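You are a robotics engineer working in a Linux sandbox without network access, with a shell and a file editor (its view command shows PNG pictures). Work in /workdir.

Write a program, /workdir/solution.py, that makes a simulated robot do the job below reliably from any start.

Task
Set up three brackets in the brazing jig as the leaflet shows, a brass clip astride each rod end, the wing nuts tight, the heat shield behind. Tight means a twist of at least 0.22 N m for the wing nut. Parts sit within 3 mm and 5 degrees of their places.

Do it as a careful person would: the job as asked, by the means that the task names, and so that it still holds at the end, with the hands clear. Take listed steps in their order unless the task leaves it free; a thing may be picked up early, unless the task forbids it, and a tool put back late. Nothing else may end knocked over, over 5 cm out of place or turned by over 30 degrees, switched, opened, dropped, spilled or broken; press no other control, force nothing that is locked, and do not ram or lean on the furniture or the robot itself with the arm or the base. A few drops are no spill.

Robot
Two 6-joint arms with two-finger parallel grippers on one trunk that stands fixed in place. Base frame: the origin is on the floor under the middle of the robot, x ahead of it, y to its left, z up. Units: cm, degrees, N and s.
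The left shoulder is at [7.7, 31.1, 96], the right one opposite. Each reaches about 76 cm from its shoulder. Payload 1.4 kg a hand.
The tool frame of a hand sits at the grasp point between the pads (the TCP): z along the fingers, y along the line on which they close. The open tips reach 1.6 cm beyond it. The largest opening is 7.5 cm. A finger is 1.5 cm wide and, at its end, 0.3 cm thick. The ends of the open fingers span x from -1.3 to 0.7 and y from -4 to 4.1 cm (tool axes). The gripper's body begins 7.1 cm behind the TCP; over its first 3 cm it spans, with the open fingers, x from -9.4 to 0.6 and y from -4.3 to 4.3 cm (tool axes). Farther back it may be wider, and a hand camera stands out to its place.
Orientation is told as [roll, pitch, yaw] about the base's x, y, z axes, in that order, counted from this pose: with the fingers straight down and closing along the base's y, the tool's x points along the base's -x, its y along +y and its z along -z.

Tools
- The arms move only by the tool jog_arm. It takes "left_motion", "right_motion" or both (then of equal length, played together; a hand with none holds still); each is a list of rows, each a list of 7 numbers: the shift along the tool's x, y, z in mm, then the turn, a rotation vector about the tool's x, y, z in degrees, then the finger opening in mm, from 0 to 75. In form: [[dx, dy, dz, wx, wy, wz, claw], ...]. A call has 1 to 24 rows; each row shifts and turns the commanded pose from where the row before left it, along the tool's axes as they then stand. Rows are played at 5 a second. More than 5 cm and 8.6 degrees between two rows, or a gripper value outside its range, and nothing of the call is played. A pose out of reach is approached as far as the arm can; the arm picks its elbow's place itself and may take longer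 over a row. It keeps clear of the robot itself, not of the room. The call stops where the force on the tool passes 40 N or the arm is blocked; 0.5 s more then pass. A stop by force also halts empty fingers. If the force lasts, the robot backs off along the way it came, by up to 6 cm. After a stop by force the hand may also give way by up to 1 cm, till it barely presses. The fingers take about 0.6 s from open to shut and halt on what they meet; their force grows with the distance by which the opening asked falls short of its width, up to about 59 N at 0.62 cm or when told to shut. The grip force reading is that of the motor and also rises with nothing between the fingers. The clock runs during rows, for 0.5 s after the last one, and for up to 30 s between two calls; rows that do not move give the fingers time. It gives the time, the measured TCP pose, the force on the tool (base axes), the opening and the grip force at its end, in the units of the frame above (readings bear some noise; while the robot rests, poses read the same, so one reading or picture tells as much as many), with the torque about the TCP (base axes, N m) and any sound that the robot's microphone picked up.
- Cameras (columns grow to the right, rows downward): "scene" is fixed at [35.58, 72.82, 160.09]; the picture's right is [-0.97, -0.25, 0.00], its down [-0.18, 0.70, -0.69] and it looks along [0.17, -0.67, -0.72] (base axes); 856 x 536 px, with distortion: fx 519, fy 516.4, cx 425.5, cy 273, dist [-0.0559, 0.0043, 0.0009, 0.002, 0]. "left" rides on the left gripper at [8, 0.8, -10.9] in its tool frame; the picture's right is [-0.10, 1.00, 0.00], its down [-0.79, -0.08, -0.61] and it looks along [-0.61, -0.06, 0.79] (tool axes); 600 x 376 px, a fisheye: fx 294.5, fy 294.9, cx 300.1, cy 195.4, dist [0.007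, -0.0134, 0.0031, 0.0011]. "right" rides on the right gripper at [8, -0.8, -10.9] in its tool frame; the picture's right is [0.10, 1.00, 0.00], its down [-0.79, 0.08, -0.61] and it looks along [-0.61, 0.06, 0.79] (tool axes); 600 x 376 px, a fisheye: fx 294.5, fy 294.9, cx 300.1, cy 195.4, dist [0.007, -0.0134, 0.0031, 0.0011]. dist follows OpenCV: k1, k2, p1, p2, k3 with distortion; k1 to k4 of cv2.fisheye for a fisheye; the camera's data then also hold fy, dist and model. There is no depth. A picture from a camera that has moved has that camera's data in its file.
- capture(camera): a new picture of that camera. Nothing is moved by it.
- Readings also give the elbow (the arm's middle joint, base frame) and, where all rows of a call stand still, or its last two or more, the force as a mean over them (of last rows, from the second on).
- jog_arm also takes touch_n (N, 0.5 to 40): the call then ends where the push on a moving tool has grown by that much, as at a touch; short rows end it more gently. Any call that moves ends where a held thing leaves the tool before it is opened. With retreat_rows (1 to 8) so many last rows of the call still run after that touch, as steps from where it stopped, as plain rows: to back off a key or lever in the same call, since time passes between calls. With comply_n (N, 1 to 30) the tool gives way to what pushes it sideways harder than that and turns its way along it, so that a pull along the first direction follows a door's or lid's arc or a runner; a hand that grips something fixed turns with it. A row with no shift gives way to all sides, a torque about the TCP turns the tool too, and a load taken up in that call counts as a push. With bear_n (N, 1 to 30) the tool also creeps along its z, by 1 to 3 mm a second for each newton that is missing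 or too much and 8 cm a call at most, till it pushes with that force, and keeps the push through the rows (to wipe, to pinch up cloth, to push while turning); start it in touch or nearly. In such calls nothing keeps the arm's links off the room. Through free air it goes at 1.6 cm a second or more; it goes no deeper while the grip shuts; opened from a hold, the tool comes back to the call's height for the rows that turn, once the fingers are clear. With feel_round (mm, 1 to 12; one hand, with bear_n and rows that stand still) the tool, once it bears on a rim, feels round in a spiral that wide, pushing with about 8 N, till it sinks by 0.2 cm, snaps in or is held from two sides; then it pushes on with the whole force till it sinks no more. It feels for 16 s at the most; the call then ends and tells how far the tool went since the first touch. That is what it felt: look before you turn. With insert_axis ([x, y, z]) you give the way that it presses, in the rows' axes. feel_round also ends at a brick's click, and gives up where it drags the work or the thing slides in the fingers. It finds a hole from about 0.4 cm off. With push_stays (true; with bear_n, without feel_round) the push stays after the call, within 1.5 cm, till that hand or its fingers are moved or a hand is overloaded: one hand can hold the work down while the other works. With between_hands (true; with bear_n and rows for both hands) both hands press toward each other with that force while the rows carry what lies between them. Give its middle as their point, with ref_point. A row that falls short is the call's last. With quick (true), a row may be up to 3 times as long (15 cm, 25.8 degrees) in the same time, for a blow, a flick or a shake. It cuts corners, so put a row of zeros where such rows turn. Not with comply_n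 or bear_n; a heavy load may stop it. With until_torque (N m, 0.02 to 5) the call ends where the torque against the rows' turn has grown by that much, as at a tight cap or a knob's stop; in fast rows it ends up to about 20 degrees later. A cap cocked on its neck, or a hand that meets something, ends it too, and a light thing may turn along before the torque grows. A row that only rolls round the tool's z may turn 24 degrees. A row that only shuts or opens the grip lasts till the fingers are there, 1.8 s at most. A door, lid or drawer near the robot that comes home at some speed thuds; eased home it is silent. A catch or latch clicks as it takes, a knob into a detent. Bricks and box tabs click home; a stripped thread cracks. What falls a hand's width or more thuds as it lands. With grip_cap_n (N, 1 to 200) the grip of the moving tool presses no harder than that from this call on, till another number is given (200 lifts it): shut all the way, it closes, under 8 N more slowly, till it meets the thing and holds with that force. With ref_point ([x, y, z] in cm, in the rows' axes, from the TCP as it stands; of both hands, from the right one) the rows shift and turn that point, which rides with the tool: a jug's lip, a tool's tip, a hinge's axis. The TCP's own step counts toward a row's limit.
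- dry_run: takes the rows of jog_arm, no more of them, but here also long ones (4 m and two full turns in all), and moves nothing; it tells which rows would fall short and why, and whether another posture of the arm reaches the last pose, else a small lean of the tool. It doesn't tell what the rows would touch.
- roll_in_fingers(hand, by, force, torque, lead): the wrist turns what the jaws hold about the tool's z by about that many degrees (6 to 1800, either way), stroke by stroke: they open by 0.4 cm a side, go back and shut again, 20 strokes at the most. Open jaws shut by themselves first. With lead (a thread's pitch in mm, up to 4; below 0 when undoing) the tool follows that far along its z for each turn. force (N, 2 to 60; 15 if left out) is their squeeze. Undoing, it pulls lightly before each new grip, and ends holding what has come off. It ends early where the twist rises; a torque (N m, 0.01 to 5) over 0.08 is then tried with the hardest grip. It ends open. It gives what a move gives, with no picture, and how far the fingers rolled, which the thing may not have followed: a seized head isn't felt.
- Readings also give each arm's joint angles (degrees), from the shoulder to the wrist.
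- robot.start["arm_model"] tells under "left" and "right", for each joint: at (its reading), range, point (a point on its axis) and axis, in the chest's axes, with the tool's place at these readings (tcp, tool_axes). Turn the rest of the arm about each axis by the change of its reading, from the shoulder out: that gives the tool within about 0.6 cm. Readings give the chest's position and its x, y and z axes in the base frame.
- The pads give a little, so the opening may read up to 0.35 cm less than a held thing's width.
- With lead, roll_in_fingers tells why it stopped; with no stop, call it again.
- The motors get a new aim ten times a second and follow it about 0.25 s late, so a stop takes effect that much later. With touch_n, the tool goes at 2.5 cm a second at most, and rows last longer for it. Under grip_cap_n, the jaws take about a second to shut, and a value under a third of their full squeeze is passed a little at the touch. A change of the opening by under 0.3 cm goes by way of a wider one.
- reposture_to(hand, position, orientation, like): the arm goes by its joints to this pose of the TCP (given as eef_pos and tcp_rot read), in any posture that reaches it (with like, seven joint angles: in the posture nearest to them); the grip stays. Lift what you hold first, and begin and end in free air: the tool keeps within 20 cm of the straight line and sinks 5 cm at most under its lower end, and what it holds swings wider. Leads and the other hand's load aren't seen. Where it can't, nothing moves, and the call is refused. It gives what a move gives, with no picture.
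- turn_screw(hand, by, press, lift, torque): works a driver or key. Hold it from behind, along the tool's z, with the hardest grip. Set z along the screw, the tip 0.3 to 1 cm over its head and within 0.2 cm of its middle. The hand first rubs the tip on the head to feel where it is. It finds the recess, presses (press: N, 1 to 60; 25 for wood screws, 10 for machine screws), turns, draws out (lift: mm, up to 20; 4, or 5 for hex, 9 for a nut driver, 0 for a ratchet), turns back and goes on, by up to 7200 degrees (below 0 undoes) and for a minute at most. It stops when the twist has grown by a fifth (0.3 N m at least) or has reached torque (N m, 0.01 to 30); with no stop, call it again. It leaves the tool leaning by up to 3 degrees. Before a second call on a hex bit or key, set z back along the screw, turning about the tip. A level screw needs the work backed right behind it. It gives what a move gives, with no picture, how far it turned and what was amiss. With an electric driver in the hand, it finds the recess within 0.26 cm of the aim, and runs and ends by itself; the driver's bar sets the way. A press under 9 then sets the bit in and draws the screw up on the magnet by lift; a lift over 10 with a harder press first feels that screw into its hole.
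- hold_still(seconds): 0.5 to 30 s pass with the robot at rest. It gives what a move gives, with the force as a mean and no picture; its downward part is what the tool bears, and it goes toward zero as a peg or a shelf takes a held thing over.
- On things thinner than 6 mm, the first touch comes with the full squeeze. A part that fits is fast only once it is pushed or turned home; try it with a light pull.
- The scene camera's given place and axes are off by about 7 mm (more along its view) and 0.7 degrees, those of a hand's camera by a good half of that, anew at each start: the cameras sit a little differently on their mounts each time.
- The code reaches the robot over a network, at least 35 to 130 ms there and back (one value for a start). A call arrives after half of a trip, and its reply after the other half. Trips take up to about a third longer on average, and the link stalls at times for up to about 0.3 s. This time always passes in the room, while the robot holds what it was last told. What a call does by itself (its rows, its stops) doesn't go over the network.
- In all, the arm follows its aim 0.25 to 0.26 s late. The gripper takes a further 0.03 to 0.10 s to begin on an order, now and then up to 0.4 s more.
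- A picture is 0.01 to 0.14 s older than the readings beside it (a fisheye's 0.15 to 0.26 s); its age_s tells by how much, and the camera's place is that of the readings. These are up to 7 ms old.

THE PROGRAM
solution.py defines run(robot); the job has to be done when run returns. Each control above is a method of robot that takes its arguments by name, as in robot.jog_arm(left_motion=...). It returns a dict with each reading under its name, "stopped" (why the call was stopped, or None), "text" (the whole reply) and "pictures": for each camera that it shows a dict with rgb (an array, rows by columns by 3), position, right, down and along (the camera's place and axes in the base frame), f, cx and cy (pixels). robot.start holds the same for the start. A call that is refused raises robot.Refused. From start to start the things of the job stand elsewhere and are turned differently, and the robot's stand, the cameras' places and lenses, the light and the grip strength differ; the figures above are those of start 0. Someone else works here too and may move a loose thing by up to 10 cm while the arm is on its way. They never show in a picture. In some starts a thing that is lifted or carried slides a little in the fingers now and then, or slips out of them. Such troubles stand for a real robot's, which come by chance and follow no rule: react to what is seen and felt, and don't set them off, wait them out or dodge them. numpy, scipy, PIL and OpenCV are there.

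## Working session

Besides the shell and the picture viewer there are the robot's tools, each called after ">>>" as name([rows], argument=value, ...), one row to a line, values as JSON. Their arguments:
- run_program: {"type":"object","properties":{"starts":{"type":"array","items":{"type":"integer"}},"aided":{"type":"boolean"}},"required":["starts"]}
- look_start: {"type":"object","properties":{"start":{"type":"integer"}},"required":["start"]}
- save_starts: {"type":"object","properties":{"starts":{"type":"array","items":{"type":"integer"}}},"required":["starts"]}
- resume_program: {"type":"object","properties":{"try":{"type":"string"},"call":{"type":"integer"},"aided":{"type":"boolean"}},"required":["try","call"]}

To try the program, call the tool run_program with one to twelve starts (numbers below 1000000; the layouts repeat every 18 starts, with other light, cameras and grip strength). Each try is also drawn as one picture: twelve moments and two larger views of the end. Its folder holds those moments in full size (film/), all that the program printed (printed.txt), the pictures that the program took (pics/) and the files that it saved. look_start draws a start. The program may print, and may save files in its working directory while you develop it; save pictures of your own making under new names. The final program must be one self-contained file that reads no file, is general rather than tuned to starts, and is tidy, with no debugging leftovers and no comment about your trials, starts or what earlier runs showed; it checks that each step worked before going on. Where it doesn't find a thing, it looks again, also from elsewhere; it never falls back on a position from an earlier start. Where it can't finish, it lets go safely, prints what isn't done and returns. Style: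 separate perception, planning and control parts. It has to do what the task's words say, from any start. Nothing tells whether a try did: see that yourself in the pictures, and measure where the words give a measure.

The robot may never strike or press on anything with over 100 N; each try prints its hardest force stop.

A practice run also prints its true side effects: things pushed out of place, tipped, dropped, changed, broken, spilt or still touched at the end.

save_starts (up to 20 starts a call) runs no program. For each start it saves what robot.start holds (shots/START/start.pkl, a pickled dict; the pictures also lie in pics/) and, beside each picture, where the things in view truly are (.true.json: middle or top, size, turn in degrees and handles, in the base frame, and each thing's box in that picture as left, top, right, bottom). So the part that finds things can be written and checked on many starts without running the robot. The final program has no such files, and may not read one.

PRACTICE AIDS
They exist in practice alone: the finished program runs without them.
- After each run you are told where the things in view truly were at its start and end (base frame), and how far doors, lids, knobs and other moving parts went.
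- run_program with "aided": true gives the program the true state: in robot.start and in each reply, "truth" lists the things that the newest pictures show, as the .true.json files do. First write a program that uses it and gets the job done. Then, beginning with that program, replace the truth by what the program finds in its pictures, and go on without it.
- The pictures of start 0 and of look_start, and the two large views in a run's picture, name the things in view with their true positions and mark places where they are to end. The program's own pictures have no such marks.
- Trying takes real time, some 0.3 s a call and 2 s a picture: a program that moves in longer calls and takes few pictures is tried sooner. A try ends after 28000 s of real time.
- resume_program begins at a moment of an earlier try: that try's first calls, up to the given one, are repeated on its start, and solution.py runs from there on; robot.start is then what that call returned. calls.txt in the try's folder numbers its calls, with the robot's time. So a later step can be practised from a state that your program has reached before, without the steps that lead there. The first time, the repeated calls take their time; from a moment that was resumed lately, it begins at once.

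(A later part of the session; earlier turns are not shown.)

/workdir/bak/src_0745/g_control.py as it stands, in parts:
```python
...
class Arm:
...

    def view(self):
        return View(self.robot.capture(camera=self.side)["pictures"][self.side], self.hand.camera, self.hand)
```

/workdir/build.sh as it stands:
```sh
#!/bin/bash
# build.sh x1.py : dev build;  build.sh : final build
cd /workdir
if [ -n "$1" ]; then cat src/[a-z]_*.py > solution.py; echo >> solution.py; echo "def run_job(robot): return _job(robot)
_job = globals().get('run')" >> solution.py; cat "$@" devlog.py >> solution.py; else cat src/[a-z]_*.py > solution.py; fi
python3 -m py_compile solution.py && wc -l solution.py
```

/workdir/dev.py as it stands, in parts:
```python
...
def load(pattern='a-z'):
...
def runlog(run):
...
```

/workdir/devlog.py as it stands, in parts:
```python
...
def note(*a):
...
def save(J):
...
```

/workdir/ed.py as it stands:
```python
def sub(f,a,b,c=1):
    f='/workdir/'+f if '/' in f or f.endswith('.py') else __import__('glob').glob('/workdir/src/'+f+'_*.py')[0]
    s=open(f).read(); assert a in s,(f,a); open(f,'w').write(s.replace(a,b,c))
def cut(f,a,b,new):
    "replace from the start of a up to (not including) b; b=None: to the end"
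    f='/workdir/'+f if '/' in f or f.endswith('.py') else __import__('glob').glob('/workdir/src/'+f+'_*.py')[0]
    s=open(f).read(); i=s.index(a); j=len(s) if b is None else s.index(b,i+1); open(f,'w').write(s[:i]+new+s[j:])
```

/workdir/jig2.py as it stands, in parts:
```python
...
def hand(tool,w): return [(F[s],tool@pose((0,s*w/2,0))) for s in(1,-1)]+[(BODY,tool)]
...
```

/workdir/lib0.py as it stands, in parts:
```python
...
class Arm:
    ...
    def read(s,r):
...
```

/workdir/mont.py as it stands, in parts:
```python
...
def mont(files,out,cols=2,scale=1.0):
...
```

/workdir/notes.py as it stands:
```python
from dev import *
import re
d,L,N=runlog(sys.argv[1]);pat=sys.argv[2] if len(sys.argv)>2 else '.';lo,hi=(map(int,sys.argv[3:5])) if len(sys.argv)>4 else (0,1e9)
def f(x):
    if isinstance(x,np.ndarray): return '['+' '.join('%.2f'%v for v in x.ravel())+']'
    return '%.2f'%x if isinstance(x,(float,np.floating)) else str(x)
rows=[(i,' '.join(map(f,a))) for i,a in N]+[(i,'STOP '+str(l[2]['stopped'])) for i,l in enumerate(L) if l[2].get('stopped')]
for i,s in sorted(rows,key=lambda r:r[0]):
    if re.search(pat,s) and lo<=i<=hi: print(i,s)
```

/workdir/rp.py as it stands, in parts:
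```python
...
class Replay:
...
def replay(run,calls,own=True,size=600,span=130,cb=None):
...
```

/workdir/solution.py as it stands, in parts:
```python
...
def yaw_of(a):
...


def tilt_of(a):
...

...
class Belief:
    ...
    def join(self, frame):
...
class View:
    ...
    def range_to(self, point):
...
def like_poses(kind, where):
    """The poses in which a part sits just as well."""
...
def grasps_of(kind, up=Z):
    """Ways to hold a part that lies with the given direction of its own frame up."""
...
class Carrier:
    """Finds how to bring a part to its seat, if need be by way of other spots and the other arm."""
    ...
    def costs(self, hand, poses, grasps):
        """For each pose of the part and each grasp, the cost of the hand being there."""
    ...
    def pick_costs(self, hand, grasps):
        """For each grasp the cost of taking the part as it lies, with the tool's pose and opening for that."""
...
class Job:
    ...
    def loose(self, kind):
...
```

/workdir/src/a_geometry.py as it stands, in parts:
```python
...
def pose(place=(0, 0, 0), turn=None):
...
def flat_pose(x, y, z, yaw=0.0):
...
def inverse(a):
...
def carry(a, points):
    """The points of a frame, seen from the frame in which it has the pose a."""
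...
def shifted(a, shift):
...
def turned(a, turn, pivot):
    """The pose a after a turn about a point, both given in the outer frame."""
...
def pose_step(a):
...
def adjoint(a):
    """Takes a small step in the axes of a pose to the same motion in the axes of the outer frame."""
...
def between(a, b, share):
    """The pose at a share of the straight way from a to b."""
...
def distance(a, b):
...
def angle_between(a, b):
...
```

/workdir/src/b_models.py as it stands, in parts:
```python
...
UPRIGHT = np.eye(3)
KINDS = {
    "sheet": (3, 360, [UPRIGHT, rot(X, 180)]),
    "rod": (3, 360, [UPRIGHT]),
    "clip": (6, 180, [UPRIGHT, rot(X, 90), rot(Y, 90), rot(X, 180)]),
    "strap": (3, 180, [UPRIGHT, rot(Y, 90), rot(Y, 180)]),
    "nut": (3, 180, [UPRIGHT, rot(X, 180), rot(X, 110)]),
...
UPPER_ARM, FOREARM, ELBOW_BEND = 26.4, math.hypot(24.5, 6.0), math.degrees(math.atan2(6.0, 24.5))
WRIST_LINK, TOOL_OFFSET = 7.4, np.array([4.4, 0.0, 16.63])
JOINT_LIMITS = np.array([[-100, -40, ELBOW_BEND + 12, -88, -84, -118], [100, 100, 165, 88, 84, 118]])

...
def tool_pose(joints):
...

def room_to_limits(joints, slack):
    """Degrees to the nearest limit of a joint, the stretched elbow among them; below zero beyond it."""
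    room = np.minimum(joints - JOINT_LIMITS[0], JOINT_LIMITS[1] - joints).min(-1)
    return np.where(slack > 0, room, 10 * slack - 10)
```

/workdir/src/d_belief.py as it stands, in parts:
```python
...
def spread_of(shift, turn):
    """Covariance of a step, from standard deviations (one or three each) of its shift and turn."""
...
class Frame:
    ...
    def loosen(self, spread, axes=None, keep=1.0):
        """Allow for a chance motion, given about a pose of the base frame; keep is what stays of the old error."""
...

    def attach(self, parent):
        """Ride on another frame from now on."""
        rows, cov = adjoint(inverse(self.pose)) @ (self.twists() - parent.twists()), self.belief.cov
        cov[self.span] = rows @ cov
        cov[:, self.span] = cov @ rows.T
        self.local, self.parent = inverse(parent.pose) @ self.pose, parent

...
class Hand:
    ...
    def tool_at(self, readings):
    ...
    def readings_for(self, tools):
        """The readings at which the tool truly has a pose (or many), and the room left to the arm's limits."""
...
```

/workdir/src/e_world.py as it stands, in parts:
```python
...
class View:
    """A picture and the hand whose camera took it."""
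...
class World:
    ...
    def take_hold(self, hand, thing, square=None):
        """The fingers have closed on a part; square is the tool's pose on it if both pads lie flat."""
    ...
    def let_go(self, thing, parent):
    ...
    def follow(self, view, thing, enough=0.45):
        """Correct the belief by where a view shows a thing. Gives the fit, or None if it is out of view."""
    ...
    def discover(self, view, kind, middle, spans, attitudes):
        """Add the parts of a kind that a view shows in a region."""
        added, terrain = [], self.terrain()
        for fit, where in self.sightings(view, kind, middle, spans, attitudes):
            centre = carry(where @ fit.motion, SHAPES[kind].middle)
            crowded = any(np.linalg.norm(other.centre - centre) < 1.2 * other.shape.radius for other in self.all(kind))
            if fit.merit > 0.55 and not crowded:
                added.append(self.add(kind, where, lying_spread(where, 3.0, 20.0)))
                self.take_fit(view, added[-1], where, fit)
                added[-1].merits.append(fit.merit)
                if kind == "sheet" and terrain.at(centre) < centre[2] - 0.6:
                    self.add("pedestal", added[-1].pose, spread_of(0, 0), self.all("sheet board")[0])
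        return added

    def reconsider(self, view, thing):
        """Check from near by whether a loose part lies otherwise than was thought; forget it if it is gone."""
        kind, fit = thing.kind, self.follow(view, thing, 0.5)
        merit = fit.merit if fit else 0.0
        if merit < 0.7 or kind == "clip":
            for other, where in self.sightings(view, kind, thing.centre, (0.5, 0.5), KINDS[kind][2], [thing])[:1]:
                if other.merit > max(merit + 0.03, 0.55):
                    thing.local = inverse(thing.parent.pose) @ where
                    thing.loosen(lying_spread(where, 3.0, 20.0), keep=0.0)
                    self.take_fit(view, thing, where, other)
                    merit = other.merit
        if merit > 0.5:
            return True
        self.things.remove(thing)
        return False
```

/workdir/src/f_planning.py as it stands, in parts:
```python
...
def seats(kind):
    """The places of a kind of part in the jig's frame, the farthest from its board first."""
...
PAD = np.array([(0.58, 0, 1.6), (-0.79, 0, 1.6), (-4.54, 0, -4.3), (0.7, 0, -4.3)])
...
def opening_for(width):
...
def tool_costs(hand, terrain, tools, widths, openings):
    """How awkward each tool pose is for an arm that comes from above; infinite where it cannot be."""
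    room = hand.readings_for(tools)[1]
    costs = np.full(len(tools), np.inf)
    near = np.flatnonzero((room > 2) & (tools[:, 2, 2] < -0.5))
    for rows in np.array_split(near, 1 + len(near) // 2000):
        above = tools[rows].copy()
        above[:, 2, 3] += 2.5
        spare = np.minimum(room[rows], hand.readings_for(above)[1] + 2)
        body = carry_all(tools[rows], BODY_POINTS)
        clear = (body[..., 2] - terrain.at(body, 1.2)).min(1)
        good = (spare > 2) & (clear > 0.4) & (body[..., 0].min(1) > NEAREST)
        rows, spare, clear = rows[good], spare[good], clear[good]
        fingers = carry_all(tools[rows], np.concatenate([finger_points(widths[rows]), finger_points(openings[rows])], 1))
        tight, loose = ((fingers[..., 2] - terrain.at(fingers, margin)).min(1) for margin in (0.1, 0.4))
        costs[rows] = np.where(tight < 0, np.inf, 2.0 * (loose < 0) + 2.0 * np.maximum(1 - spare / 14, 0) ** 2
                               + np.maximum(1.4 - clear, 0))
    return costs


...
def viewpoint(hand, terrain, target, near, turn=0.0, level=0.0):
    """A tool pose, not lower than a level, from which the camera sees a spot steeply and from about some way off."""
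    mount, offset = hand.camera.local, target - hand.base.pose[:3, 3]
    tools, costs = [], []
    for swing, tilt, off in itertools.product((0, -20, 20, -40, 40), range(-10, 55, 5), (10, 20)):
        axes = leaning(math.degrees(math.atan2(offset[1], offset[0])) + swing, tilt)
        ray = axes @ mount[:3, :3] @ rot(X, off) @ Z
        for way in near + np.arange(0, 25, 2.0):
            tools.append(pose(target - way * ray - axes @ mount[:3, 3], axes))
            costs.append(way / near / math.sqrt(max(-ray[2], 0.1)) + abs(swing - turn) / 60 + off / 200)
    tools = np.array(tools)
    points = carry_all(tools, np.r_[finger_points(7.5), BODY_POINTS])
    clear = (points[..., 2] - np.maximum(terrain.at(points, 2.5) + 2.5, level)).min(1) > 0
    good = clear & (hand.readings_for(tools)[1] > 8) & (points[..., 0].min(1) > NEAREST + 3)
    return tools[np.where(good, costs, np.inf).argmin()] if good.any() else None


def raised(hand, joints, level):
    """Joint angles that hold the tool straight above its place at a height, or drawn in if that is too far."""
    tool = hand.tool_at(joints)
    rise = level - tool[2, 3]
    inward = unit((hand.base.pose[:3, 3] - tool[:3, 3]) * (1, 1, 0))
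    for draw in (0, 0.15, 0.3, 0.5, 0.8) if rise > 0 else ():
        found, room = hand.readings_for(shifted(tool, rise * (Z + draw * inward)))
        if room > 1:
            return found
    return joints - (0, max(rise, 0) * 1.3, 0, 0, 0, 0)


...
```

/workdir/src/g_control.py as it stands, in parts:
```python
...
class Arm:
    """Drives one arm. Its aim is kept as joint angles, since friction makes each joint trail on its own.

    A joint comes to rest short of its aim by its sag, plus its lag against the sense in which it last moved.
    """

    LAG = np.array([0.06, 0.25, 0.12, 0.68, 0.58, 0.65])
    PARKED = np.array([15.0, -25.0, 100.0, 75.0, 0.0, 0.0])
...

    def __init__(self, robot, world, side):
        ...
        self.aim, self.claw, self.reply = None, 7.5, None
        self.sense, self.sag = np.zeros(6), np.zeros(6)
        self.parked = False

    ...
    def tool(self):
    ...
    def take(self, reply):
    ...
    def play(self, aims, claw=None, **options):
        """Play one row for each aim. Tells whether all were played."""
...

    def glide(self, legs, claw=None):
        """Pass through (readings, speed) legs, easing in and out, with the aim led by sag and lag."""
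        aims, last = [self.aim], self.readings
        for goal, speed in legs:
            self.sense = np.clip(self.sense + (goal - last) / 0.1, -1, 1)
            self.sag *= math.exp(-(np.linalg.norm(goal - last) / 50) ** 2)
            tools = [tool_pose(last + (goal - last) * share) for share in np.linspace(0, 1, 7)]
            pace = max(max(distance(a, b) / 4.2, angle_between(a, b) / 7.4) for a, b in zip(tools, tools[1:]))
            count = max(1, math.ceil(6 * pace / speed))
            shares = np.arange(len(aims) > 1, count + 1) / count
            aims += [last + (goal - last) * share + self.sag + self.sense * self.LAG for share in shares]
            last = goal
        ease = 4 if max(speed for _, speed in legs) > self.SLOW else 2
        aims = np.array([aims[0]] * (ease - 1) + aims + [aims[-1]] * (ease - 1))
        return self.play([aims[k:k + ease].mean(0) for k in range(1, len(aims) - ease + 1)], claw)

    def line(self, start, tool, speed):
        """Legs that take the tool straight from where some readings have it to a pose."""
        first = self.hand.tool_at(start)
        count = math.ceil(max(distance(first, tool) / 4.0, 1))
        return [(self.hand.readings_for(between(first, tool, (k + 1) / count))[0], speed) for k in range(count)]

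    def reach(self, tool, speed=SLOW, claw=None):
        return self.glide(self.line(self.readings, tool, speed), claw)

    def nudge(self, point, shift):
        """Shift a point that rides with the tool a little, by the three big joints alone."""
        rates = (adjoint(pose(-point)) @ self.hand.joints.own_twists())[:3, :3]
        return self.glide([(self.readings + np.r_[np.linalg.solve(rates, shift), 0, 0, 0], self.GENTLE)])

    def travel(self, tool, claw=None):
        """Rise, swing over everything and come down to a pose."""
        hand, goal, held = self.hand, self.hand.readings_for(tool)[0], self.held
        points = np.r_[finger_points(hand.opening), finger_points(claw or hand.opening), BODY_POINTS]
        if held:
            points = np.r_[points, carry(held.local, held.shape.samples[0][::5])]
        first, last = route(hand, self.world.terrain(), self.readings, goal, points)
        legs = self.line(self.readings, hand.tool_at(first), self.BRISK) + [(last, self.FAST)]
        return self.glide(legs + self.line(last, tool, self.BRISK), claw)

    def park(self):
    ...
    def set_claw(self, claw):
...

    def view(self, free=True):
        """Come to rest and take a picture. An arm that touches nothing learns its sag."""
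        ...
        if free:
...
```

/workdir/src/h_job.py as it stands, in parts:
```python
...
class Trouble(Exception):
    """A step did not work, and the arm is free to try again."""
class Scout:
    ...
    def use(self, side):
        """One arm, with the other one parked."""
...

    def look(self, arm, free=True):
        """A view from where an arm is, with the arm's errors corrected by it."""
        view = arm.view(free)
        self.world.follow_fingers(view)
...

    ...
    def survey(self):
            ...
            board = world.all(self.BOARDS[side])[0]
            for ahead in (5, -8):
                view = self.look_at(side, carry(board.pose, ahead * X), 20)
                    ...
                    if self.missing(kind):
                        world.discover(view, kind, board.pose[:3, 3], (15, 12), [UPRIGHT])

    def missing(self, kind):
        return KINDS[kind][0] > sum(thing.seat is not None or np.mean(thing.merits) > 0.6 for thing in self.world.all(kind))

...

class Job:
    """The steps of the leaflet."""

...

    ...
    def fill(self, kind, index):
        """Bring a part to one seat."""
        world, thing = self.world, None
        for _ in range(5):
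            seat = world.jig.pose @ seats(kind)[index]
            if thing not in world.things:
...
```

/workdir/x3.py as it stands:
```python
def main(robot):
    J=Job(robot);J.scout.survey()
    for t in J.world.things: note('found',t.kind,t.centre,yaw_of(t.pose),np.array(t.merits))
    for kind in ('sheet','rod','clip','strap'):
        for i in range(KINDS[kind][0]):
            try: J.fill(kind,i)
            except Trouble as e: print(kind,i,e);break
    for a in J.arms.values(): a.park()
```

```bash
cd /workdir
python3 - <<'EOF'
from ed import *
cut('g','    A joint comes to rest','    LAG =','''    A joint rests short of its aim by its lag, so the aim is led in the sense in which the joint is to move.
    """

''')
sub('g','''        self.sense, self.sag = np.zeros(6), np.zeros(6)
''','''        self.lead = np.zeros(6)
''')
cut('g','    def glide(','    def travel(','''    def glide(self, legs, claw=None):
        """Pass through (readings, speed) legs, easing in and out."""
        aims, last = [self.aim], self.readings
        for goal, speed in legs:
            share = np.clip((goal - last) / 1.0, -1, 1)
            self.lead = share * self.LAG + (1 - np.abs(share)) * self.lead
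            tools = [tool_pose(last + (goal - last) * share) for share in np.linspace(0, 1, 7)]
            pace = max(max(distance(a, b) / 4.2, angle_between(a, b) / 7.4) for a, b in zip(tools, tools[1:]))
            count = max(1, math.ceil(6 * pace / speed))
            aims += [last + (goal - last) * k / count + self.lead for k in range(len(aims) > 1, count + 1)]
            last = goal
        ease = 4 if max(speed for _, speed in legs) > self.SLOW else 2
        aims = np.array([aims[0]] * (ease - 1) + aims + [aims[-1]] * (ease - 1))
        return self.play([aims[k:k + ease].mean(0) for k in range(1, len(aims) - ease + 1)], claw)

    def line(self, start, tool, speed):
        """Legs that take the tool straight from where some readings have it to a pose."""
        first = self.hand.tool_at(start)
        count = math.ceil(max(distance(first, tool) / 4.0, 1))
        return [(self.hand.readings_for(between(first, tool, (k + 1) / count))[0], speed) for k in range(count)]

    def reach(self, tool, speed=SLOW, claw=None):
        return self.glide(self.line(self.readings, tool, speed), claw)

    def rise(self, height, claw=None):
        return self.reach(self.hand.tool_at(raised(self.hand, self.readings, self.tool[2, 3] + height)), claw=claw)

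    def creep(self, shift, turn=UPRIGHT, pivot=(0, 0, 0)):
        """Move the aim by a small step, whatever the tool touches."""
        first = self.hand.tool_at(self.aim)
        last = shifted(turned(first, turn, np.array(pivot)), shift)
        count = 1 + math.ceil(max(distance(first, last) / 0.4, angle_between(first, last) / 2.5))
        return self.play([self.hand.readings_for(between(first, last, (k + 1) / count))[0] for k in range(count)])

    def sink(self, miss, entry, tolerance, press=0.8):
        """Go down in steps till miss(), the way that is left to a goal, has no depth; tell whether it got there.

        It goes on below the height entry over the goal only when it is in line to within a tolerance.
        """
        pressed = 0.0
        for _ in range(14):
            way = miss()
            height, aside = -way[2], np.linalg.norm(way[:2])
            if height < 0.06 or pressed > press:
                break
            room = height - entry
            if room < -0.25:
                drop = min(height + 0.03, 0.9)
            elif aside < tolerance and room < 0.6:
                drop = min(height, max(room, 0) + 0.45)
            else:
                drop = np.clip(room - 0.25, 0.0, 0.8)
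            if not self.creep(np.r_[0.6 * way[:2], -drop]):
                return False
            pressed += drop - (height + miss()[2])
            note("sink", -miss(), pressed)
        return -miss()[2] < 0.2

''')
cut('g','    def view(',None,'''    def view(self):
        """Come to rest and take a picture."""
        self.take(self.robot.hold_still(seconds=0.5))
        return View(self.robot.capture(camera=self.side)["pictures"][self.side], self.hand)
''')
sub('h','def look(self, arm, free=True):','def look(self, arm):')
sub('h','arm.view(free)','arm.view()')
sub('h','for ahead in (5, -8):','for ahead in (8, -1, -10):')
sub('h','''                        world.discover(view, kind, board.pose[:3, 3], (15, 12), [UPRIGHT])''','''                        world.discover(view, kind, carry(board.pose, ahead * X), (9, 12), [UPRIGHT])''')
cut('h','    ENTRY =','class Job:','''    ENTRY = {"sheet": 1.0, "rod": 1.1, "clip": 0.6, "strap": 2.15, "nut": 1.15}

    def __init__(self, world, scout):
        self.world, self.scout = world, scout

    def pick(self, thing, leg):
        world, arm = self.world, self.scout.use(leg.side)
        planned, grasp = thing.pose, inverse(thing.pose) @ leg.tool
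        arm.travel(shifted(leg.tool, self.HOVER * Z), leg.opening)
        if not world.reconsider(self.scout.look(arm), thing):
            raise Trouble(f"a {thing.kind} is not where it was seen")
        if distance(thing.pose @ grasp, planned @ grasp) > 0.8 or angle_between(thing.pose, planned) > 8:
            raise Trouble(f"a {thing.kind} lies otherwise than it seemed")
        arm.reach(shifted(thing.pose @ grasp, 1.1 * Z))
        world.follow(self.scout.look(arm), thing)
        arm.sink(lambda: carry(thing.pose @ grasp, PAD[0]) - carry(arm.tool, PAD[0]), 0.15, 0.15, 0.4)
        arm.set_claw(leg.grasp.width - self.SQUEEZE)
        note("grip", thing.kind, leg.grasp.width, arm.hand.opening, arm.reply[arm.side + "_grip_force"], pose_step(inverse(thing.pose @ grasp) @ arm.tool))
        if arm.hand.opening < leg.grasp.width - self.SQUEEZE + 0.08:
            arm.set_claw(leg.opening)
            arm.rise(self.HOVER)
            raise Trouble(f"the fingers missed a {thing.kind}")
        world.take_hold(arm.hand, thing, leg.grasp.tool if arm.hand.opening < leg.grasp.width + 0.05 else None)
        arm.rise(self.HOVER)
        self.check_hold(arm, thing)
        return arm

    def check_hold(self, arm, thing):
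        """Look where a held part is now."""
        view = self.scout.look(arm)
        thing.loosen(spread_of((0.03, 0.01, 0.03), (0.1, 0.7, 0.1)), arm.tool)
        fit = self.world.follow(view, thing)
        note("held", thing.kind, fit and fit.merit, pose_step(thing.local))
        return fit

    def insert(self, arm, thing, local, entry):
        """Bring a held part down to a pose of the jig's frame. Tells whether it got there."""
        jig = self.world.jig

        def tool_for(height):
            return shifted(jig.pose @ local, height * Z) @ inverse(thing.local)

        def miss():
            return (jig.pose @ local - thing.pose)[:3, 3]

        arm.travel(tool_for(entry + 2.2))
        for _ in range(4):
            self.check_hold(arm, thing)
            arm.reach(tool_for(entry + 0.7))
            self.check_hold(arm, thing)
            note("miss", -miss())
            arm.sink(miss, entry, 0.1)
            self.check_hold(arm, thing)
            note("down", pose_step(inverse(jig.pose @ local) @ thing.pose))
            if -miss()[2] < 0.25:
                return True
            arm.reach(tool_for(entry + 2.0))
        return False

    def place(self, arm, thing, goal):
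        """Put a held part down at a pose."""
        world, jig = self.world, self.world.jig
        local = inverse(jig.pose) @ goal
        seated = any(distance(local, seat) < 0.1 for seat in seats(thing.kind))
        entry = self.ENTRY[thing.kind] if seated else 0.1
        if not self.insert(arm, thing, local, entry):
            raise SystemError
        arm.set_claw(opening_for(arm.hand.opening + 0.1))
        world.let_go(thing, jig)
        arm.rise(self.HOVER)
        fit = world.follow(self.scout.look(arm), thing)
        note("left", fit and fit.merit, pose_step(inverse(jig.pose @ local) @ thing.pose))


''')
sub('h','''        world, thing = self.world, None
''','''        world, thing = self.world, None
        save(self)
''')
sub('e','''                    thing.local = inverse(thing.parent.pose) @ where
''','''                    turn = min((flat_pose(0, 0, 0, yaw) for yaw in range(0, 360, KINDS[kind][1])),
                               key=lambda turn: angle_between(where @ turn, thing.pose))
                    thing.local = inverse(thing.parent.pose) @ where
''')
sub('e','''                    merit = other.merit
''','''                    thing.turn_axes(turn)
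                    merit = other.merit
''')
sub('d','''    def attach(self, parent):''','''    def turn_axes(self, turn):
        """Give the frame other axes."""
        rows, cov = adjoint(inverse(turn)), self.belief.cov
        cov[self.span] = rows @ cov[self.span]
        cov[:, self.span] = cov[:, self.span] @ rows.T
        self.local = self.local @ turn

    def attach(self, parent):''')
sub('e','if fit.merit > 0.55 and not crowded:','if fit.merit > (0.5 if kind == "rod" else 0.55) and not crowded:')
sub('h','np.mean(thing.merits) > 0.6','np.mean(thing.merits) > 0.58')
# reach: measured as slack
sub('b','JOINT_LIMITS = np.array([[-100, -40, ELBOW_BEND + 12, -88,','JOINT_LIMITS = np.array([[-100, -40, 0, -88,')
cut('b','def room_to_limits',None,'''def room_to_limits(joints, slack):
    """Degrees to the nearest limit of a joint, below zero beyond it; 1 cm short of the stretched arm counts as 6."""
    return np.minimum(np.minimum(joints - JOINT_LIMITS[0], JOINT_LIMITS[1] - joints).min(-1), 6 * slack - 2)
''')
sub('f','2.0 * np.maximum(1 - spare / 14, 0) ** 2','4.0 * np.maximum(1 - spare / 14, 0) ** 2')
sub('f','abs(swing - turn) / 60 + off / 200)','abs(swing - turn) / 60 - off / 50)')
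sub('f','hand.readings_for(tools)[1] > 8)','hand.readings_for(tools)[1] > 5)')
sub('f','        if room > 1:\n','        if room > 0:\n')
EOF
./build.sh x3.py; python3 sim0.py 0 8 14 15 17 | cut -c1-330
```

```text
1801 solution.py
0 [61.3  -3.15] sheet: l20/16r45 l45s20/11 l55s30/13 | rod: r55/10 r40/7 r40/7 | clip: l50/15r35 l55/11 l45/9 l35/9 l30/9 l30/9 | strap: r50/14l35 r40/6 r30/6 | nut: r55/8 r40/7 r30/7 20s
8 [50.1 -4.9] sheet: l40s10/8 l20/6 l20/6 | rod: r30/7 r15/7 r10/7 | clip: l20/15r20 r50/9 l25/9 l15/8 l15/8 l15/8 | strap: l35/7 r25/6 r25/6 | nut: r30/7 r25/7 r25/7 13s
14 [61.65 -7.  ] sheet: l20/16r45s10 l50s20/11 l55s30/13 | rod: r55/8 r35/7 r30/7 | clip: l15/15r50 l15/15r50 l55/9 l45/9 l35/9 l30/9 | strap: l40/6 r40/7 r30/6 | nut: r50/7 r40/7 r30/7 20s
15 [ 60.6 -11.9] sheet: l45/13r45 l55s10/10 l50s20/10 | rod: r40/7 r40/7 r30/7 | clip: r55/12 r45/9 l15/15r40 l50/9 l40/9 l30/9 | strap: r45/7 r30/6 r25/6 | nut: r40/8 r30/7 r25/7 17s
17 [56.75 10.15] sheet: l30s20/9 l5/9 l45s20/13 | rod: r30/14l35 r55/8 r30/7 | clip: l35/9 l25/9 l15/8 l15/8 l25/9 l25/9 | strap: l45/8 r51/8 r35/6 | nut: l45/8 l45/7 r35/7 15s
```

>>> run_program(starts=[8,0,17])

```text
start 8: the program ran to its end; ended at 526 s after 383 calls; force stops 0; side effects: jig strap is still touched; picture: runs/015_start8/film.png
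truly, at the start (base frame, cm): sheet offcut middle [36.5, 33.6, 75.9], turned -88.0 degrees; bent rod middle [57.3, -30.9, 76.2], turned -93.0 degrees; clamp strap middle [45.3, -48.4, 75.6], turned 123.0 degrees; brass clip middle [37.1, 24.3, 75.3], turned -90.0 degrees; brass clip middle [37.1, 19.5, 75.3], turned -97.0 degrees; sheet offcut middle [44.5, 33.6, 75.9], turned -93.0 degrees; bent rod middle [56.7, -39.1, 76.2], turned -96.0 degrees; clamp strap middle [36.8, -8.6, 74.7], turned -72.0 degrees; brass clip middle [44.6, 24.3, 75.3], turned -83.0 degrees; brass clip middle [44.6, 19.5, 75.3], turned -90.0 degrees; sheet offcut middle [52.5, 33.7, 75.9], turned -89.0 degrees; bent rod middle [56.2, -47.3, 76.2], turned -92.0 degrees; clamp strap middle [43.1, -55.8, 74.7], turned -158.0 degrees; brass clip middle [52.1, 24.4, 75.3], turned -76.0 degrees; brass clip middle [52.1, 19.6, 75.3], turned -83.0 degrees; heat shield middle [61.0, 28.6, 78.7], turned -90.0 degrees
truly, at the end (base frame, cm): sheet offcut middle [44.4, -17.2, 82.1], turned -90.0 degrees; bent rod middle [50.5, -17.1, 82.5], turned -90.0 degrees; clamp strap middle [50.7, 6.0, 83.1], turned 91.0 degrees; brass clip middle [37.1, 24.3, 75.3], turned -90.0 degrees; brass clip middle [37.1, 19.5, 75.3], turned -97.0 degrees; sheet offcut middle [44.4, -5.6, 82.1], turned -90.0 degrees; bent rod middle [50.5, -5.6, 82.5], turned -90.0 degrees; clamp strap middle [50.8, 6.2, 86.9], turned -88.0 degrees; brass clip middle [44.6, 24.3, 75.3], turned -83.0 degrees; brass clip middle [44.6, 19.5, 75.3], turned -90.0 degrees; sheet offcut middle [44.4, 5.9, 82.1], turned -89.0 degrees; bent rod middle [50.5, 5.9, 82.5], turned -90.0 degrees; clamp strap middle [43.1, -55.8, 74.7],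 turned -158.0 degrees; brass clip middle [52.1, 24.4, 75.3], turned -76.0 degrees; brass clip middle [52.1, 19.6, 75.3], turned -83.0 degrees; heat shield middle [61.0, 28.6, 78.7], turned -90.0 degrees
clip 0 no clip is in reach
real 1101 cpu 76 calls 384

start 0: the program ran to its end; ended at 177 s after 117 calls; force stops 0; side effects: offcut is still touched; picture: runs/015_start0/film.png
truly, at the start (base frame, cm): sheet offcut middle [48.7, 35.6, 75.9], turned -91.0 degrees; bent rod middle [68.8, -29.2, 76.2], turned -87.0 degrees; clamp strap middle [57.2, -31.9, 75.6], turned -80.0 degrees; brass clip middle [48.7, 26.3, 75.3], turned -93.0 degrees; brass clip middle [48.4, 21.5, 75.3], turned -100.0 degrees; sheet offcut middle [56.7, 35.2, 75.9], turned -96.0 degrees; bent rod middle [69.1, -37.4, 76.2], turned -90.0 degrees; clamp strap middle [58.0, -44.6, 75.6], turned 112.0 degrees; brass clip middle [56.2, 25.9, 75.3], turned -86.0 degrees; brass clip middle [55.9, 21.1, 75.3], turned -93.0 degrees; sheet offcut middle [64.6, 34.8, 75.9], turned -92.0 degrees; bent rod middle [69.4, -45.6, 76.2], turned -86.0 degrees; clamp strap middle [48.6, -53.5, 74.7], turned 149.0 degrees; brass clip middle [63.7, 25.5, 75.3], turned -79.0 degrees; brass clip middle [63.4, 20.7, 75.3], turned -86.0 degrees; heat shield middle [72.9, 29.3, 78.7], turned -93.0 degrees
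truly, at the end (base frame, cm): sheet offcut middle [54.4, -6.4, 84.3], turned -88.0 degrees; bent rod middle [68.8, -29.2, 76.2], turned -87.0 degrees; clamp strap middle [57.2, -31.9, 75.6], turned -80.0 degrees; brass clip middle [48.7, 26.3, 75.3], turned -93.0 degrees; brass clip middle [48.4, 21.5, 75.3], turned -100.0 degrees; sheet offcut middle [56.7, 35.2, 75.9], turned -96.0 degrees; bent rod middle [69.1, -37.4, 76.2], turned -90.0 degrees; clamp strap middle [58.0, -44.6, 75.6], turned 112.0 degrees; brass clip middle [56.2, 25.9, 75.3], turned -86.0 degrees; brass clip middle [55.9, 21.1, 75.3], turned -93.0 degrees; sheet offcut middle [64.6, 34.8, 75.9], turned -92.0 degrees; bent rod middle [69.4, -45.6, 76.2], turned -86.0 degrees; clamp strap middle [48.6, -53.5, 74.7], turned 149.0 degrees; brass clip middle [63.7, 25.5, 75.3], turned -79.0 degrees; brass clip middle [63.4, 20.7, 75.3], turned -86.0 degrees; heat shield middle [72.9, 29.3, 78.7], turned -93.0 degrees
real 364 cpu 34 calls 118

start 17: the program ran to its end; ended at 627 s after 431 calls; force stops 1, the hardest at 40 N; side effects: none; picture: runs/015_start17/film.png
truly, at the start (base frame, cm): sheet offcut middle [46.5, 50.7, 75.9], turned -89.0 degrees; bent rod middle [62.5, -15.4, 76.2], turned -89.0 degrees; clamp strap middle [41.3, -9.1, 74.7], turned -8.0 degrees; brass clip middle [46.9, 41.4, 75.3], turned -91.0 degrees; brass clip middle [46.8, 36.6, 75.3], turned -98.0 degrees; sheet offcut middle [54.5, 50.6, 75.9], turned -94.0 degrees; bent rod middle [62.5, -23.6, 76.2], turned -92.0 degrees; clamp strap middle [50.8, -11.5, 75.5], turned 155.0 degrees; brass clip middle [54.4, 41.3, 75.3], turned -84.0 degrees; brass clip middle [54.3,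 36.5, 75.3], turned -91.0 degrees; sheet offcut middle [62.5, 50.5, 75.9], turned -90.0 degrees; bent rod middle [62.5, -31.8, 76.2], turned -88.0 degrees; clamp strap middle [50.7, -36.9, 75.2], turned 64.0 degrees; brass clip middle [61.9, 41.2, 75.3], turned -77.0 degrees; brass clip middle [61.8, 36.4, 75.3], turned -84.0 degrees; heat shield middle [71.0, 45.3, 78.7], turned -91.0 degrees
truly, at the end (base frame, cm): sheet offcut middle [49.4, -2.2, 82.1], turned -89.0 degrees; bent rod middle [55.5, 20.9, 82.5], turned -90.0 degrees; clamp strap middle [41.3, -9.1, 74.7], turned -8.0 degrees; brass clip middle [50.7, -4.5, 82.6], turned -90.0 degrees; brass clip middle [50.7, 0.3, 82.6], turned -90.0 degrees; sheet offcut middle [49.4, 9.3, 82.1], turned -90.0 degrees; bent rod middle [55.5, -2.1, 82.5], turned -90.0 degrees; clamp strap middle [55.6, 20.9, 83.1], turned 90.0 degrees; brass clip middle [54.4, 41.3, 75.3], turned -84.0 degrees; brass clip middle [54.3, 36.5, 75.3], turned -91.0 degrees; sheet offcut middle [49.4, 20.8, 82.1], turned -90.0 degrees; bent rod middle [55.5, 9.4, 82.5], turned -90.0 degrees; clamp strap middle [50.7, -36.9, 75.2], turned 64.0 degrees; brass clip middle [61.9, 41.2, 75.3], turned -77.0 degrees; brass clip middle [61.8, 36.4, 75.3], turned -84.0 degrees; heat shield middle [71.0, 45.3, 78.7], turned -91.0 degrees
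clip 2 no clip is in reach
strap 1 no strap is in reach
real 1292 cpu 91 calls 432
```

```bash
cd /workdir; python3 notes.py 015_start0 'leg|sink|down|left|miss|trou|STOP' 38 200| cut -c1-70 | paste - - | column -t -s$'\t' | head -36; echo; python3 notes.py 015_start8 'leg|down|left|trou|STOP' | cut -c1-70 | paste - - | column -t -s$'\t'; echo;  python3 notes.py 015_start17 'leg|down|left|trou|STOP' | cut -c1-70 | paste - - | column -t -s$'\t'
```

```text
bash: column: command not found
bash: column: command not found
bash: column: command not found
```

```bash
cd /workdir && sed -i "s/    if re.search(pat,s) and lo<=i<=hi: print(i,s)/    if re.search(pat,s) and lo<=i<=hi: print(i,s.replace('0.','.').replace('-.00','0').replace(' .00',' 0'),end=' | ')\nprint()/" notes.py && sed -i "s/s.replace('0.','.')/re.sub(r'(?<![0-9])0\\\\.','.',s)/" notes.py && python3 notes.py 015_start0 'leg|sink|down|left|miss|trou|STOP' 38 200; echo; python3 notes.py 015_start8 'leg|down|left|trou|STOP'; echo;  python3 notes.py 015_start17 'leg|down|left|trou|STOP'
```

```text
46 sink [.06 .01 .53] .13 | 47 sink [.01 0 .01] .13 | 58 miss [-.03 .11 1.24] | 59 sink [-.06 .06 1.24] 0 | 60 sink [.07 -.07 .94] .38 | 61 sink [.15 -.29 .93] .83 | 63 down [.19 -.24 1.10 -.86 .06 .15] | 69 miss [.11 -.13 1.98] | 70 sink [.02 -.05 1.28] .03 | 71 sink [-.01 -.23 1.02] .50 | 72 sink [.01 -.19 1.05] .53 | 73 sink [0 -.21 1.11] .59 | 74 sink [.02 -.20 1.13] .61 | 75 sink [.01 -.19 1.16] .64 | 76 sink [.06 -.13 1.17] .65 | 77 sink [.05 -.13 1.17] .65 | 78 sink [.05 -.11 1.23] .71 | 79 sink [.06 -.09 1.22] .70 | 80 sink [.06 -.08 1.23] .70 | 81 sink [-.06 -.16 1.16] 1.31 | 83 down [-.11 -.22 1.31 -2.52 -.85 -1.27] | 89 miss [.08 -.07 1.96] | 90 sink [-.03 0 1.14] -.11 | 91 sink [.00 -.22 1.10] .44 | 92 sink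 [-.01 -.26 1.13] .47 | 93 sink [-.01 -.27 1.20] .54 | 94 sink [.05 -.21 1.25] .59 | 95 sink [.11 -.12 1.24] .58 | 96 sink [.07 -.16 1.26] .59 | 97 sink [.12 -.09 1.28] .62 | 98 sink [.11 -.07 1.31] .68 | 99 sink [.11 -.08 1.31] .74 | 100 sink [.09 -.06 1.31] .80 | 101 sink [.09 -.05 1.32] .87 | 103 down [-.02 -.16 1.33 -1.73 -1.12 -.50] | 109 miss [.18 -.09 1.64] | 110 sink [-.13 .06 1.09] -.16 | 111 sink [-.07 .05 1.10] -.15 | 112 sink [.05 -.08 .99] .29 | 113 sink [.09 -.30 1.00] .76 | 114 sink [.08 -.33 1.06] .82 | 116 down [.10 -.22 1.17 -.73 .01 -.21] | 

37 leg sheet 0 left 9.42 [37.32 34.51 75.92] 45.10 4.82 | 71 down [-.12 -.11 .97 -.45 -.42 -.42] | 85 down [.01 .13 .09 .66 .14 .17] | 89 left .67 [.01 -.05 .15 .94 .01 .33] | 89 leg sheet 1 left 6.78 [45.28 34.50 75.89] 25.22 4.82 | 112 down [.03 -.12 .08 -.13 -.30 .17] | 116 left .86 [.09 -.14 -.02 .51 .01 -.09] | 116 leg sheet 2 left 6.42 [53.32 34.56 75.88] 20.17 4.82 | 140 down [.03 -.07 -.04 -.06 -.18 .52] | 144 left .88 [.03 -.14 -.03 .59 -.07 .40] | 144 leg rod 0 right 6.89 [56.73 -46.57 76.21] 25.53 5.44 | 171 down [.06 -.01 .07 -.24 -.42 -.04] | 175 left .66 [.03 0 -.01 -.03 -.27 -.04] | 175 leg rod 1 right 6.69 [57.71 -38.36 76.23] 10.35 5.44 | 200 down [.02 0 .10 .05 -.15 -.08] | 204 left .69 [.17 -.02 .09 .72 .34 .11] | 204 leg rod 2 right 6.54 [57.99 -30.20 76.17] 10.04 5.44 | 227 down [.06 .05 .18 -.13 -.07 -.49] | 231 left .60 [.08 .14 -.15 -.18 2.23 -.17] | 231 leg rod 2 right 6.90 [51.28 -16.28 82.34] 2.81 5.44 | 256 down [.14 .06 .11 -.05 -.31 .23] | 260 left .66 [.17 .03 .03 .35 -.43 -.14] | 260 leg strap 0 right 6.37 [45.99 -47.81 75.60] 35.95 6.38 | 289 down [.07 .08 .11 -.78 .38 -.64] | 293 left .62 [-.16 .03 -.79 -.47 1.21 -.63] | 293 leg strap 0 left 6.33 [51.24 6.63 82.32] 23.84 6.38 | 298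 trouble a strap is not where it was seen | 301 leg strap 0 left 6.34 [37.56 -7.94 74.68] 30.53 6.38 | 336 down [.13 -.04 2.19 -.36 .25 -.31] | 347 down [.21 -.01 2.37 .34 .53 -.04] | 360 down [.17 .02 2.36 .41 -.11 .08] | 382 down [.20 -.09 2.33 -1.24 -2.18 -.02] | 

37 leg sheet 0 left 9.04 [45.75 50.94 75.92] 24.90 4.82 | 63 down [.02 -.04 .04 .09 .09 .20] | 67 left .91 [.02 -.15 .02 .64 .11 .24] | 67 leg sheet 1 left 7.92 [53.75 50.82 75.96] .13 4.82 | 91 down [-.02 0 .02 .03 -.43 .12] | 95 left .95 [.01 .03 .01 .04 -.29 .31] | 95 leg sheet 2 left 13.73 [61.76 50.73 75.94] 39.93 4.82 | 125 down [-.01 .04 .15 .71 -1.03 -.67] | 129 left .77 [.02 .21 .04 -.69 .10 -1.03] | 129 leg sheet 2 left 6.42 [48.68 21.24 82.12] 20.69 4.82 | 153 down [.01 -.06 -.06 -.14 -.26 .17] | 157 left .89 [.02 -.15 -.05 .58 -.25 .25] | 157 leg rod 0 right 13.57 [61.63 -15.11 76.18] 26.36 5.44 | 188 down [.03 .02 .02 .32 -.54 -.12] | 192 left .67 [.00 -.01 .02 .06 -.55 -.28] | 192 leg rod 0 left 6.82 [54.67 -1.82 82.51] 30.54 5.44 | 218 down [.02 .03 .08 -.21 .26 -.17] | 222 left .59 [.03 .03 .08 .22 .11 -.27] | 222 leg rod 1 right 7.84 [62.11 -31.73 76.13] 50.79 5.44 | 248 down [.04 .03 .03 .12 -.37 -.45] | 252 left .75 [-.04 .03 .05 -.06 -.34 -.58] | 252 leg rod 2 right 6.74 [62.49 -23.36 76.18] 24.67 5.44 | 276 down [.11 0 .02 .17 -.44 -.53] | 280 left .57 [.15 .01 .04 .48 .23 -.70] | 280 leg clip 0 left 8.57 [45.71 42.00 75.30] 30.16 1.00 | 285 trouble a clip lies otherwise than it seemed | 285 leg clip 0 left 8.57 [46.05 41.80 75.28] 29.83 1.00 | 310 down [-.02 0 .03 -.09 .22 .01] | 314 left .83 [-.08 -.01 -.01 -.03 .39 .20] | 314 leg clip 1 left 8.52 [46.11 36.98 75.30] 25.06 1.00 | 338 down [.09 -.02 .01 .11 -.44 .31] | 342 left .82 [.17 .01 -.05 .13 -.59 .58] | 342 leg clip 2 left 8.47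 [53.69 36.89 75.31] 15.23 1.00 | 345 trouble a clip lies otherwise than it seemed | 345 leg strap 0 right 12.71 [49.92 -10.86 75.50] 30.48 6.38 | 368 STOP stopped in row 1 (right hand): the force on the tool passed its limit at 40 N (the readings are from after the stop); the commanded pose is now the measured one | 385 down [-.15 .19 .01 -.02 .86 -.36] | 389 left .88 [-.13 .24 -.02 .18 -.19 -.31] | 389 leg strap 0 left 6.37 [45.39 -15.12 75.55] 35.19 6.38 | 420 down [.07 .02 .06 -.09 -.09 .02] | 424 left .93 [.07 .06 .06 -.02 -.42 -.15] | 
```

```bash
cd /workdir && python3 - <<'EOF' 2>&1 | tail
from rp import *
a=replay('015_start0',[63,83,103],span=170)[0]
b=replay('015_start8',[289,293,298],span=170)[0]
mont(a+b,'v/a.png',3)
EOF
```

```text
clip 0 no clip is in reach
```

View /workdir/v/a.png

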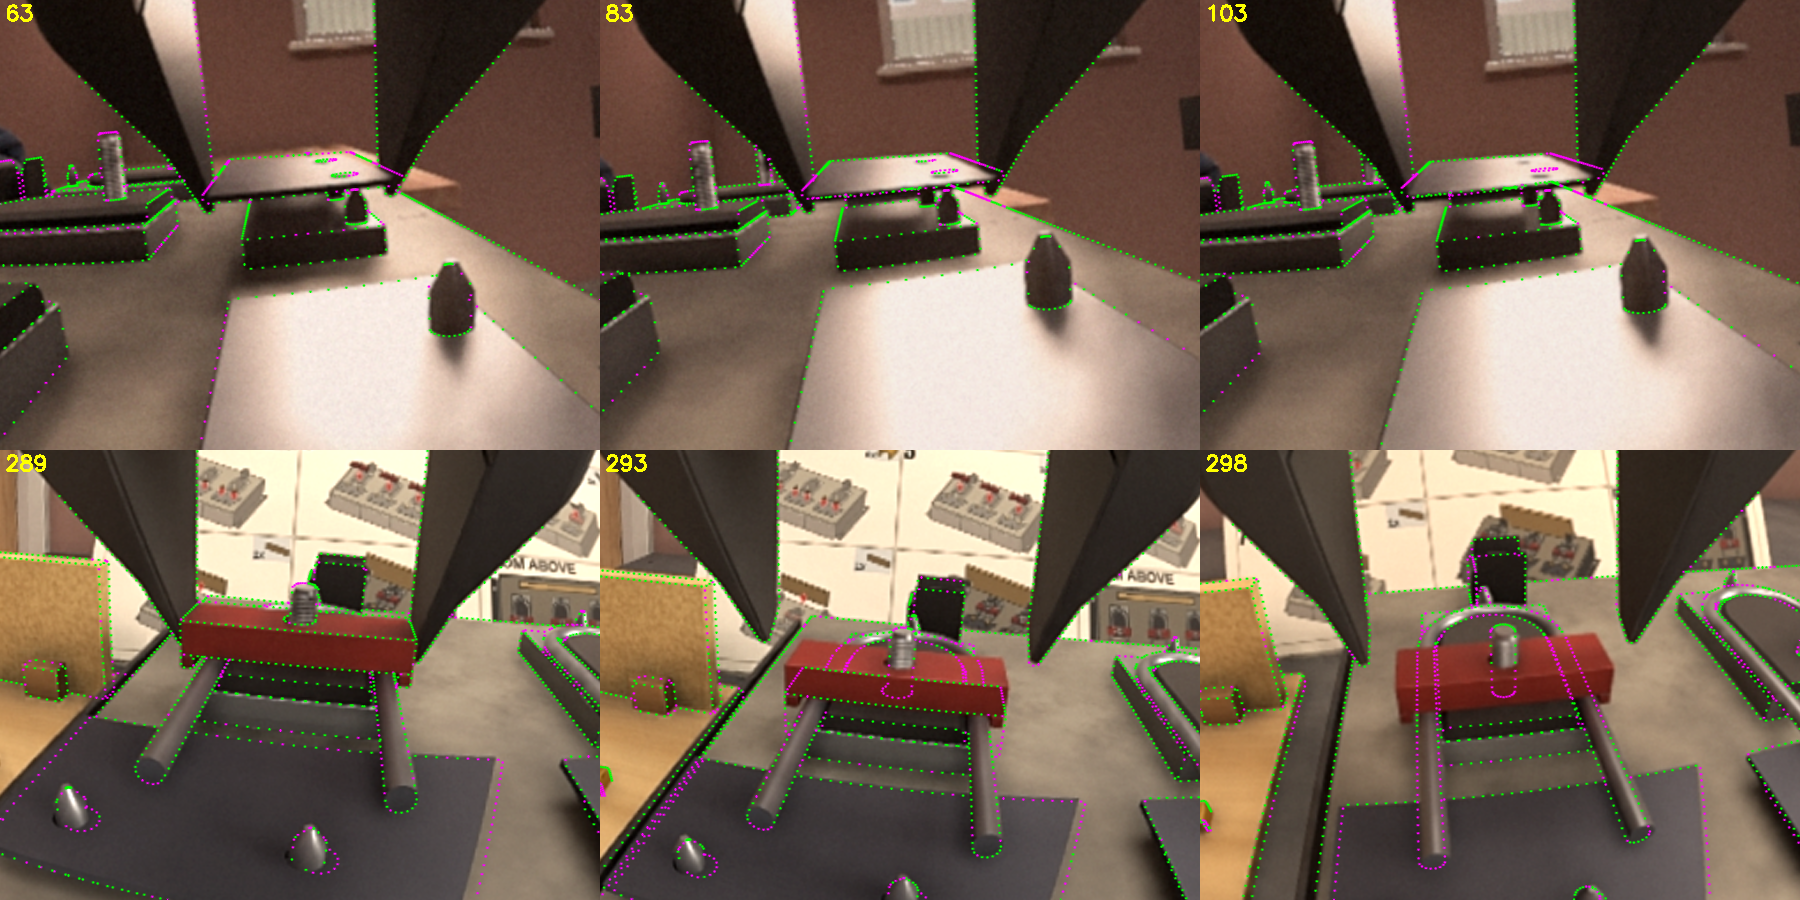

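```bash
cd /workdir && cat > t10.py <<'EOF'
from dev import *
import rp,io
def state(run,call):
    g=load();exec(open('devlog.py').read(),g);g['note']=lambda *a:None
    return g['restore'](None,run,call),g
if __name__=='__main__':
  for run,kind,idx in (('015_start8','clip',0),('015_start17','clip',2),('015_start17','strap',1)):
    d,L,N=runlog(run);calls=[a[1] for i,a in N if a[0]=='saved'];call={'clip':calls[6+idx],'strap':calls[-1]}[kind]
    J,g=state(run,call);W=J.world;globals().update({k:v for k,v in g.items() if k[0]!='_'})
    print(run,call,[(t.kind,t.seat,pose_step(inverse(seats(t.kind)[t.seat])@t.local)) for t in W.things if t.seat is not None][:7] if kind=='clip' and idx==0 else '')
    for th in J.loose(kind):
        c=Carrier(W,th);G=grasps_of(kind);goals=like_poses(kind,W.jig.pose@seats(kind)[idx])
        print(' ',th.centre,'%.0f %.0f'%(yaw_of(th.pose),tilt_of(th.pose)),'z0 %.2f'%th.pose[2,3],[(s[0],int(np.isfinite(c.pick_costs(h,G)[0]).sum()),int(np.isfinite(c.costs(h,goals,G)).sum())) for s,h in W.hands.items()])
EOF
python3 t10.py; cat > t11.py <<'EOF'
from rp import *
import rp
R=Replay(sys.argv[1],int(sys.argv[2]));g={};src=open(R.d+'/solution.py').read();exec(src,g);g['note']=lambda *a:None
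F=g['World'].follow;out=[]
def f(s,v,t,e=.45):
    r=F(s,v,t,e)
    if t.kind=='jig' and r and v.range_to(t.centre)<30: out.append('%d:%.0f/%.0f'%(R.i,100*r.support,r.surprise if r.support else 0))
    return r
g['World'].follow=f
try: g['main'](R)
except Done: pass
print(' '.join(out))
EOF
python3 t11.py 015_start8 383; python3 t8.py 015_start17 364 372 | cut -c1-170
```

```text
<function run at 0x7f56617385e0> 260 [('sheet', 2, array([ 0.03, -0.14, -0.03,  0.59, -0.07,  0.4 ])), ('sheet', 1, array([ 0.09, -0.14, -0.02,  0.5 ,  0.01, -0.07])), ('sheet', 0, array([ 0.01, -0.05,  0.15,  0.95, -0.  ,  0.34])), ('rod', 0, array([ 0.03,  0.  , -0.01, -0.03, -0.27, -0.03])), ('rod', 1, array([ 0.17, -0.02,  0.09,  0.7 ,  0.35,  0.11])), ('rod', 2, array([ 0.17,  0.03,  0.03,  0.35, -0.43, -0.14]))]
  [52.89 25.06 75.3 ] 16 0 z0 74.89 [('l', 32, 0), ('r', 0, 0)]
  [52.91 20.32 75.28] 15 0 z0 74.87 [('l', 27, 0), ('r', 0, 0)]
  [45.39 20.25 75.28] 3 0 z0 74.87 [('l', 34, 0), ('r', 3, 0)]
  [45.36 25.03 75.29] 10 0 z0 74.88 [('l', 37, 0), ('r', 0, 0)]
  [37.8  24.99 75.3 ] 1 0 z0 74.89 [('l', 41, 0), ('r', 0, 0)]
  [37.84 20.14 75.3 ] 172 0 z0 74.89 [('l', 42, 0), ('r', 6, 0)]
<function run at 0x7f565f4a5b20> 342 
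  [61.22 36.78 75.3 ] 16 0 z0 74.89 [('l', 7, 20), ('r', 0, 12)]
  [61.31 41.41 75.3 ] 3 0 z0 74.89 [('l', 7, 20), ('r', 0, 12)]
  [53.69 36.89 75.31] -0 0 z0 74.90 [('l', 30, 20), ('r', 0, 12)]
  [54.04 41.41 75.3 ] 95 1 z0 74.89 [('l', 33, 20), ('r', 0, 12)]
<function run at 0x7f565f27ae80> 424 
clip 0 no clip is in reach
370 r q [ 19.4  43.6  89.5  25.6  20.7 -47.3] aim-q [ 0.84 -0.13  0.61 -5.03  0.99  1.35] dlast [-0.12 -3.38 -0.65  4.22  0.34 -0.29] F [ 0.8  0.4 -3.8] Traceback (most recent call last):
  File "/workdir/t11.py", line 10, in <module>
    try: g['main'](R)
         ~~~~~~~~~^^^
  File "<string>", line 1748, in main
  File "<string>", line 1733, in fill
  File "<string>", line 1682, in place
SystemError
```

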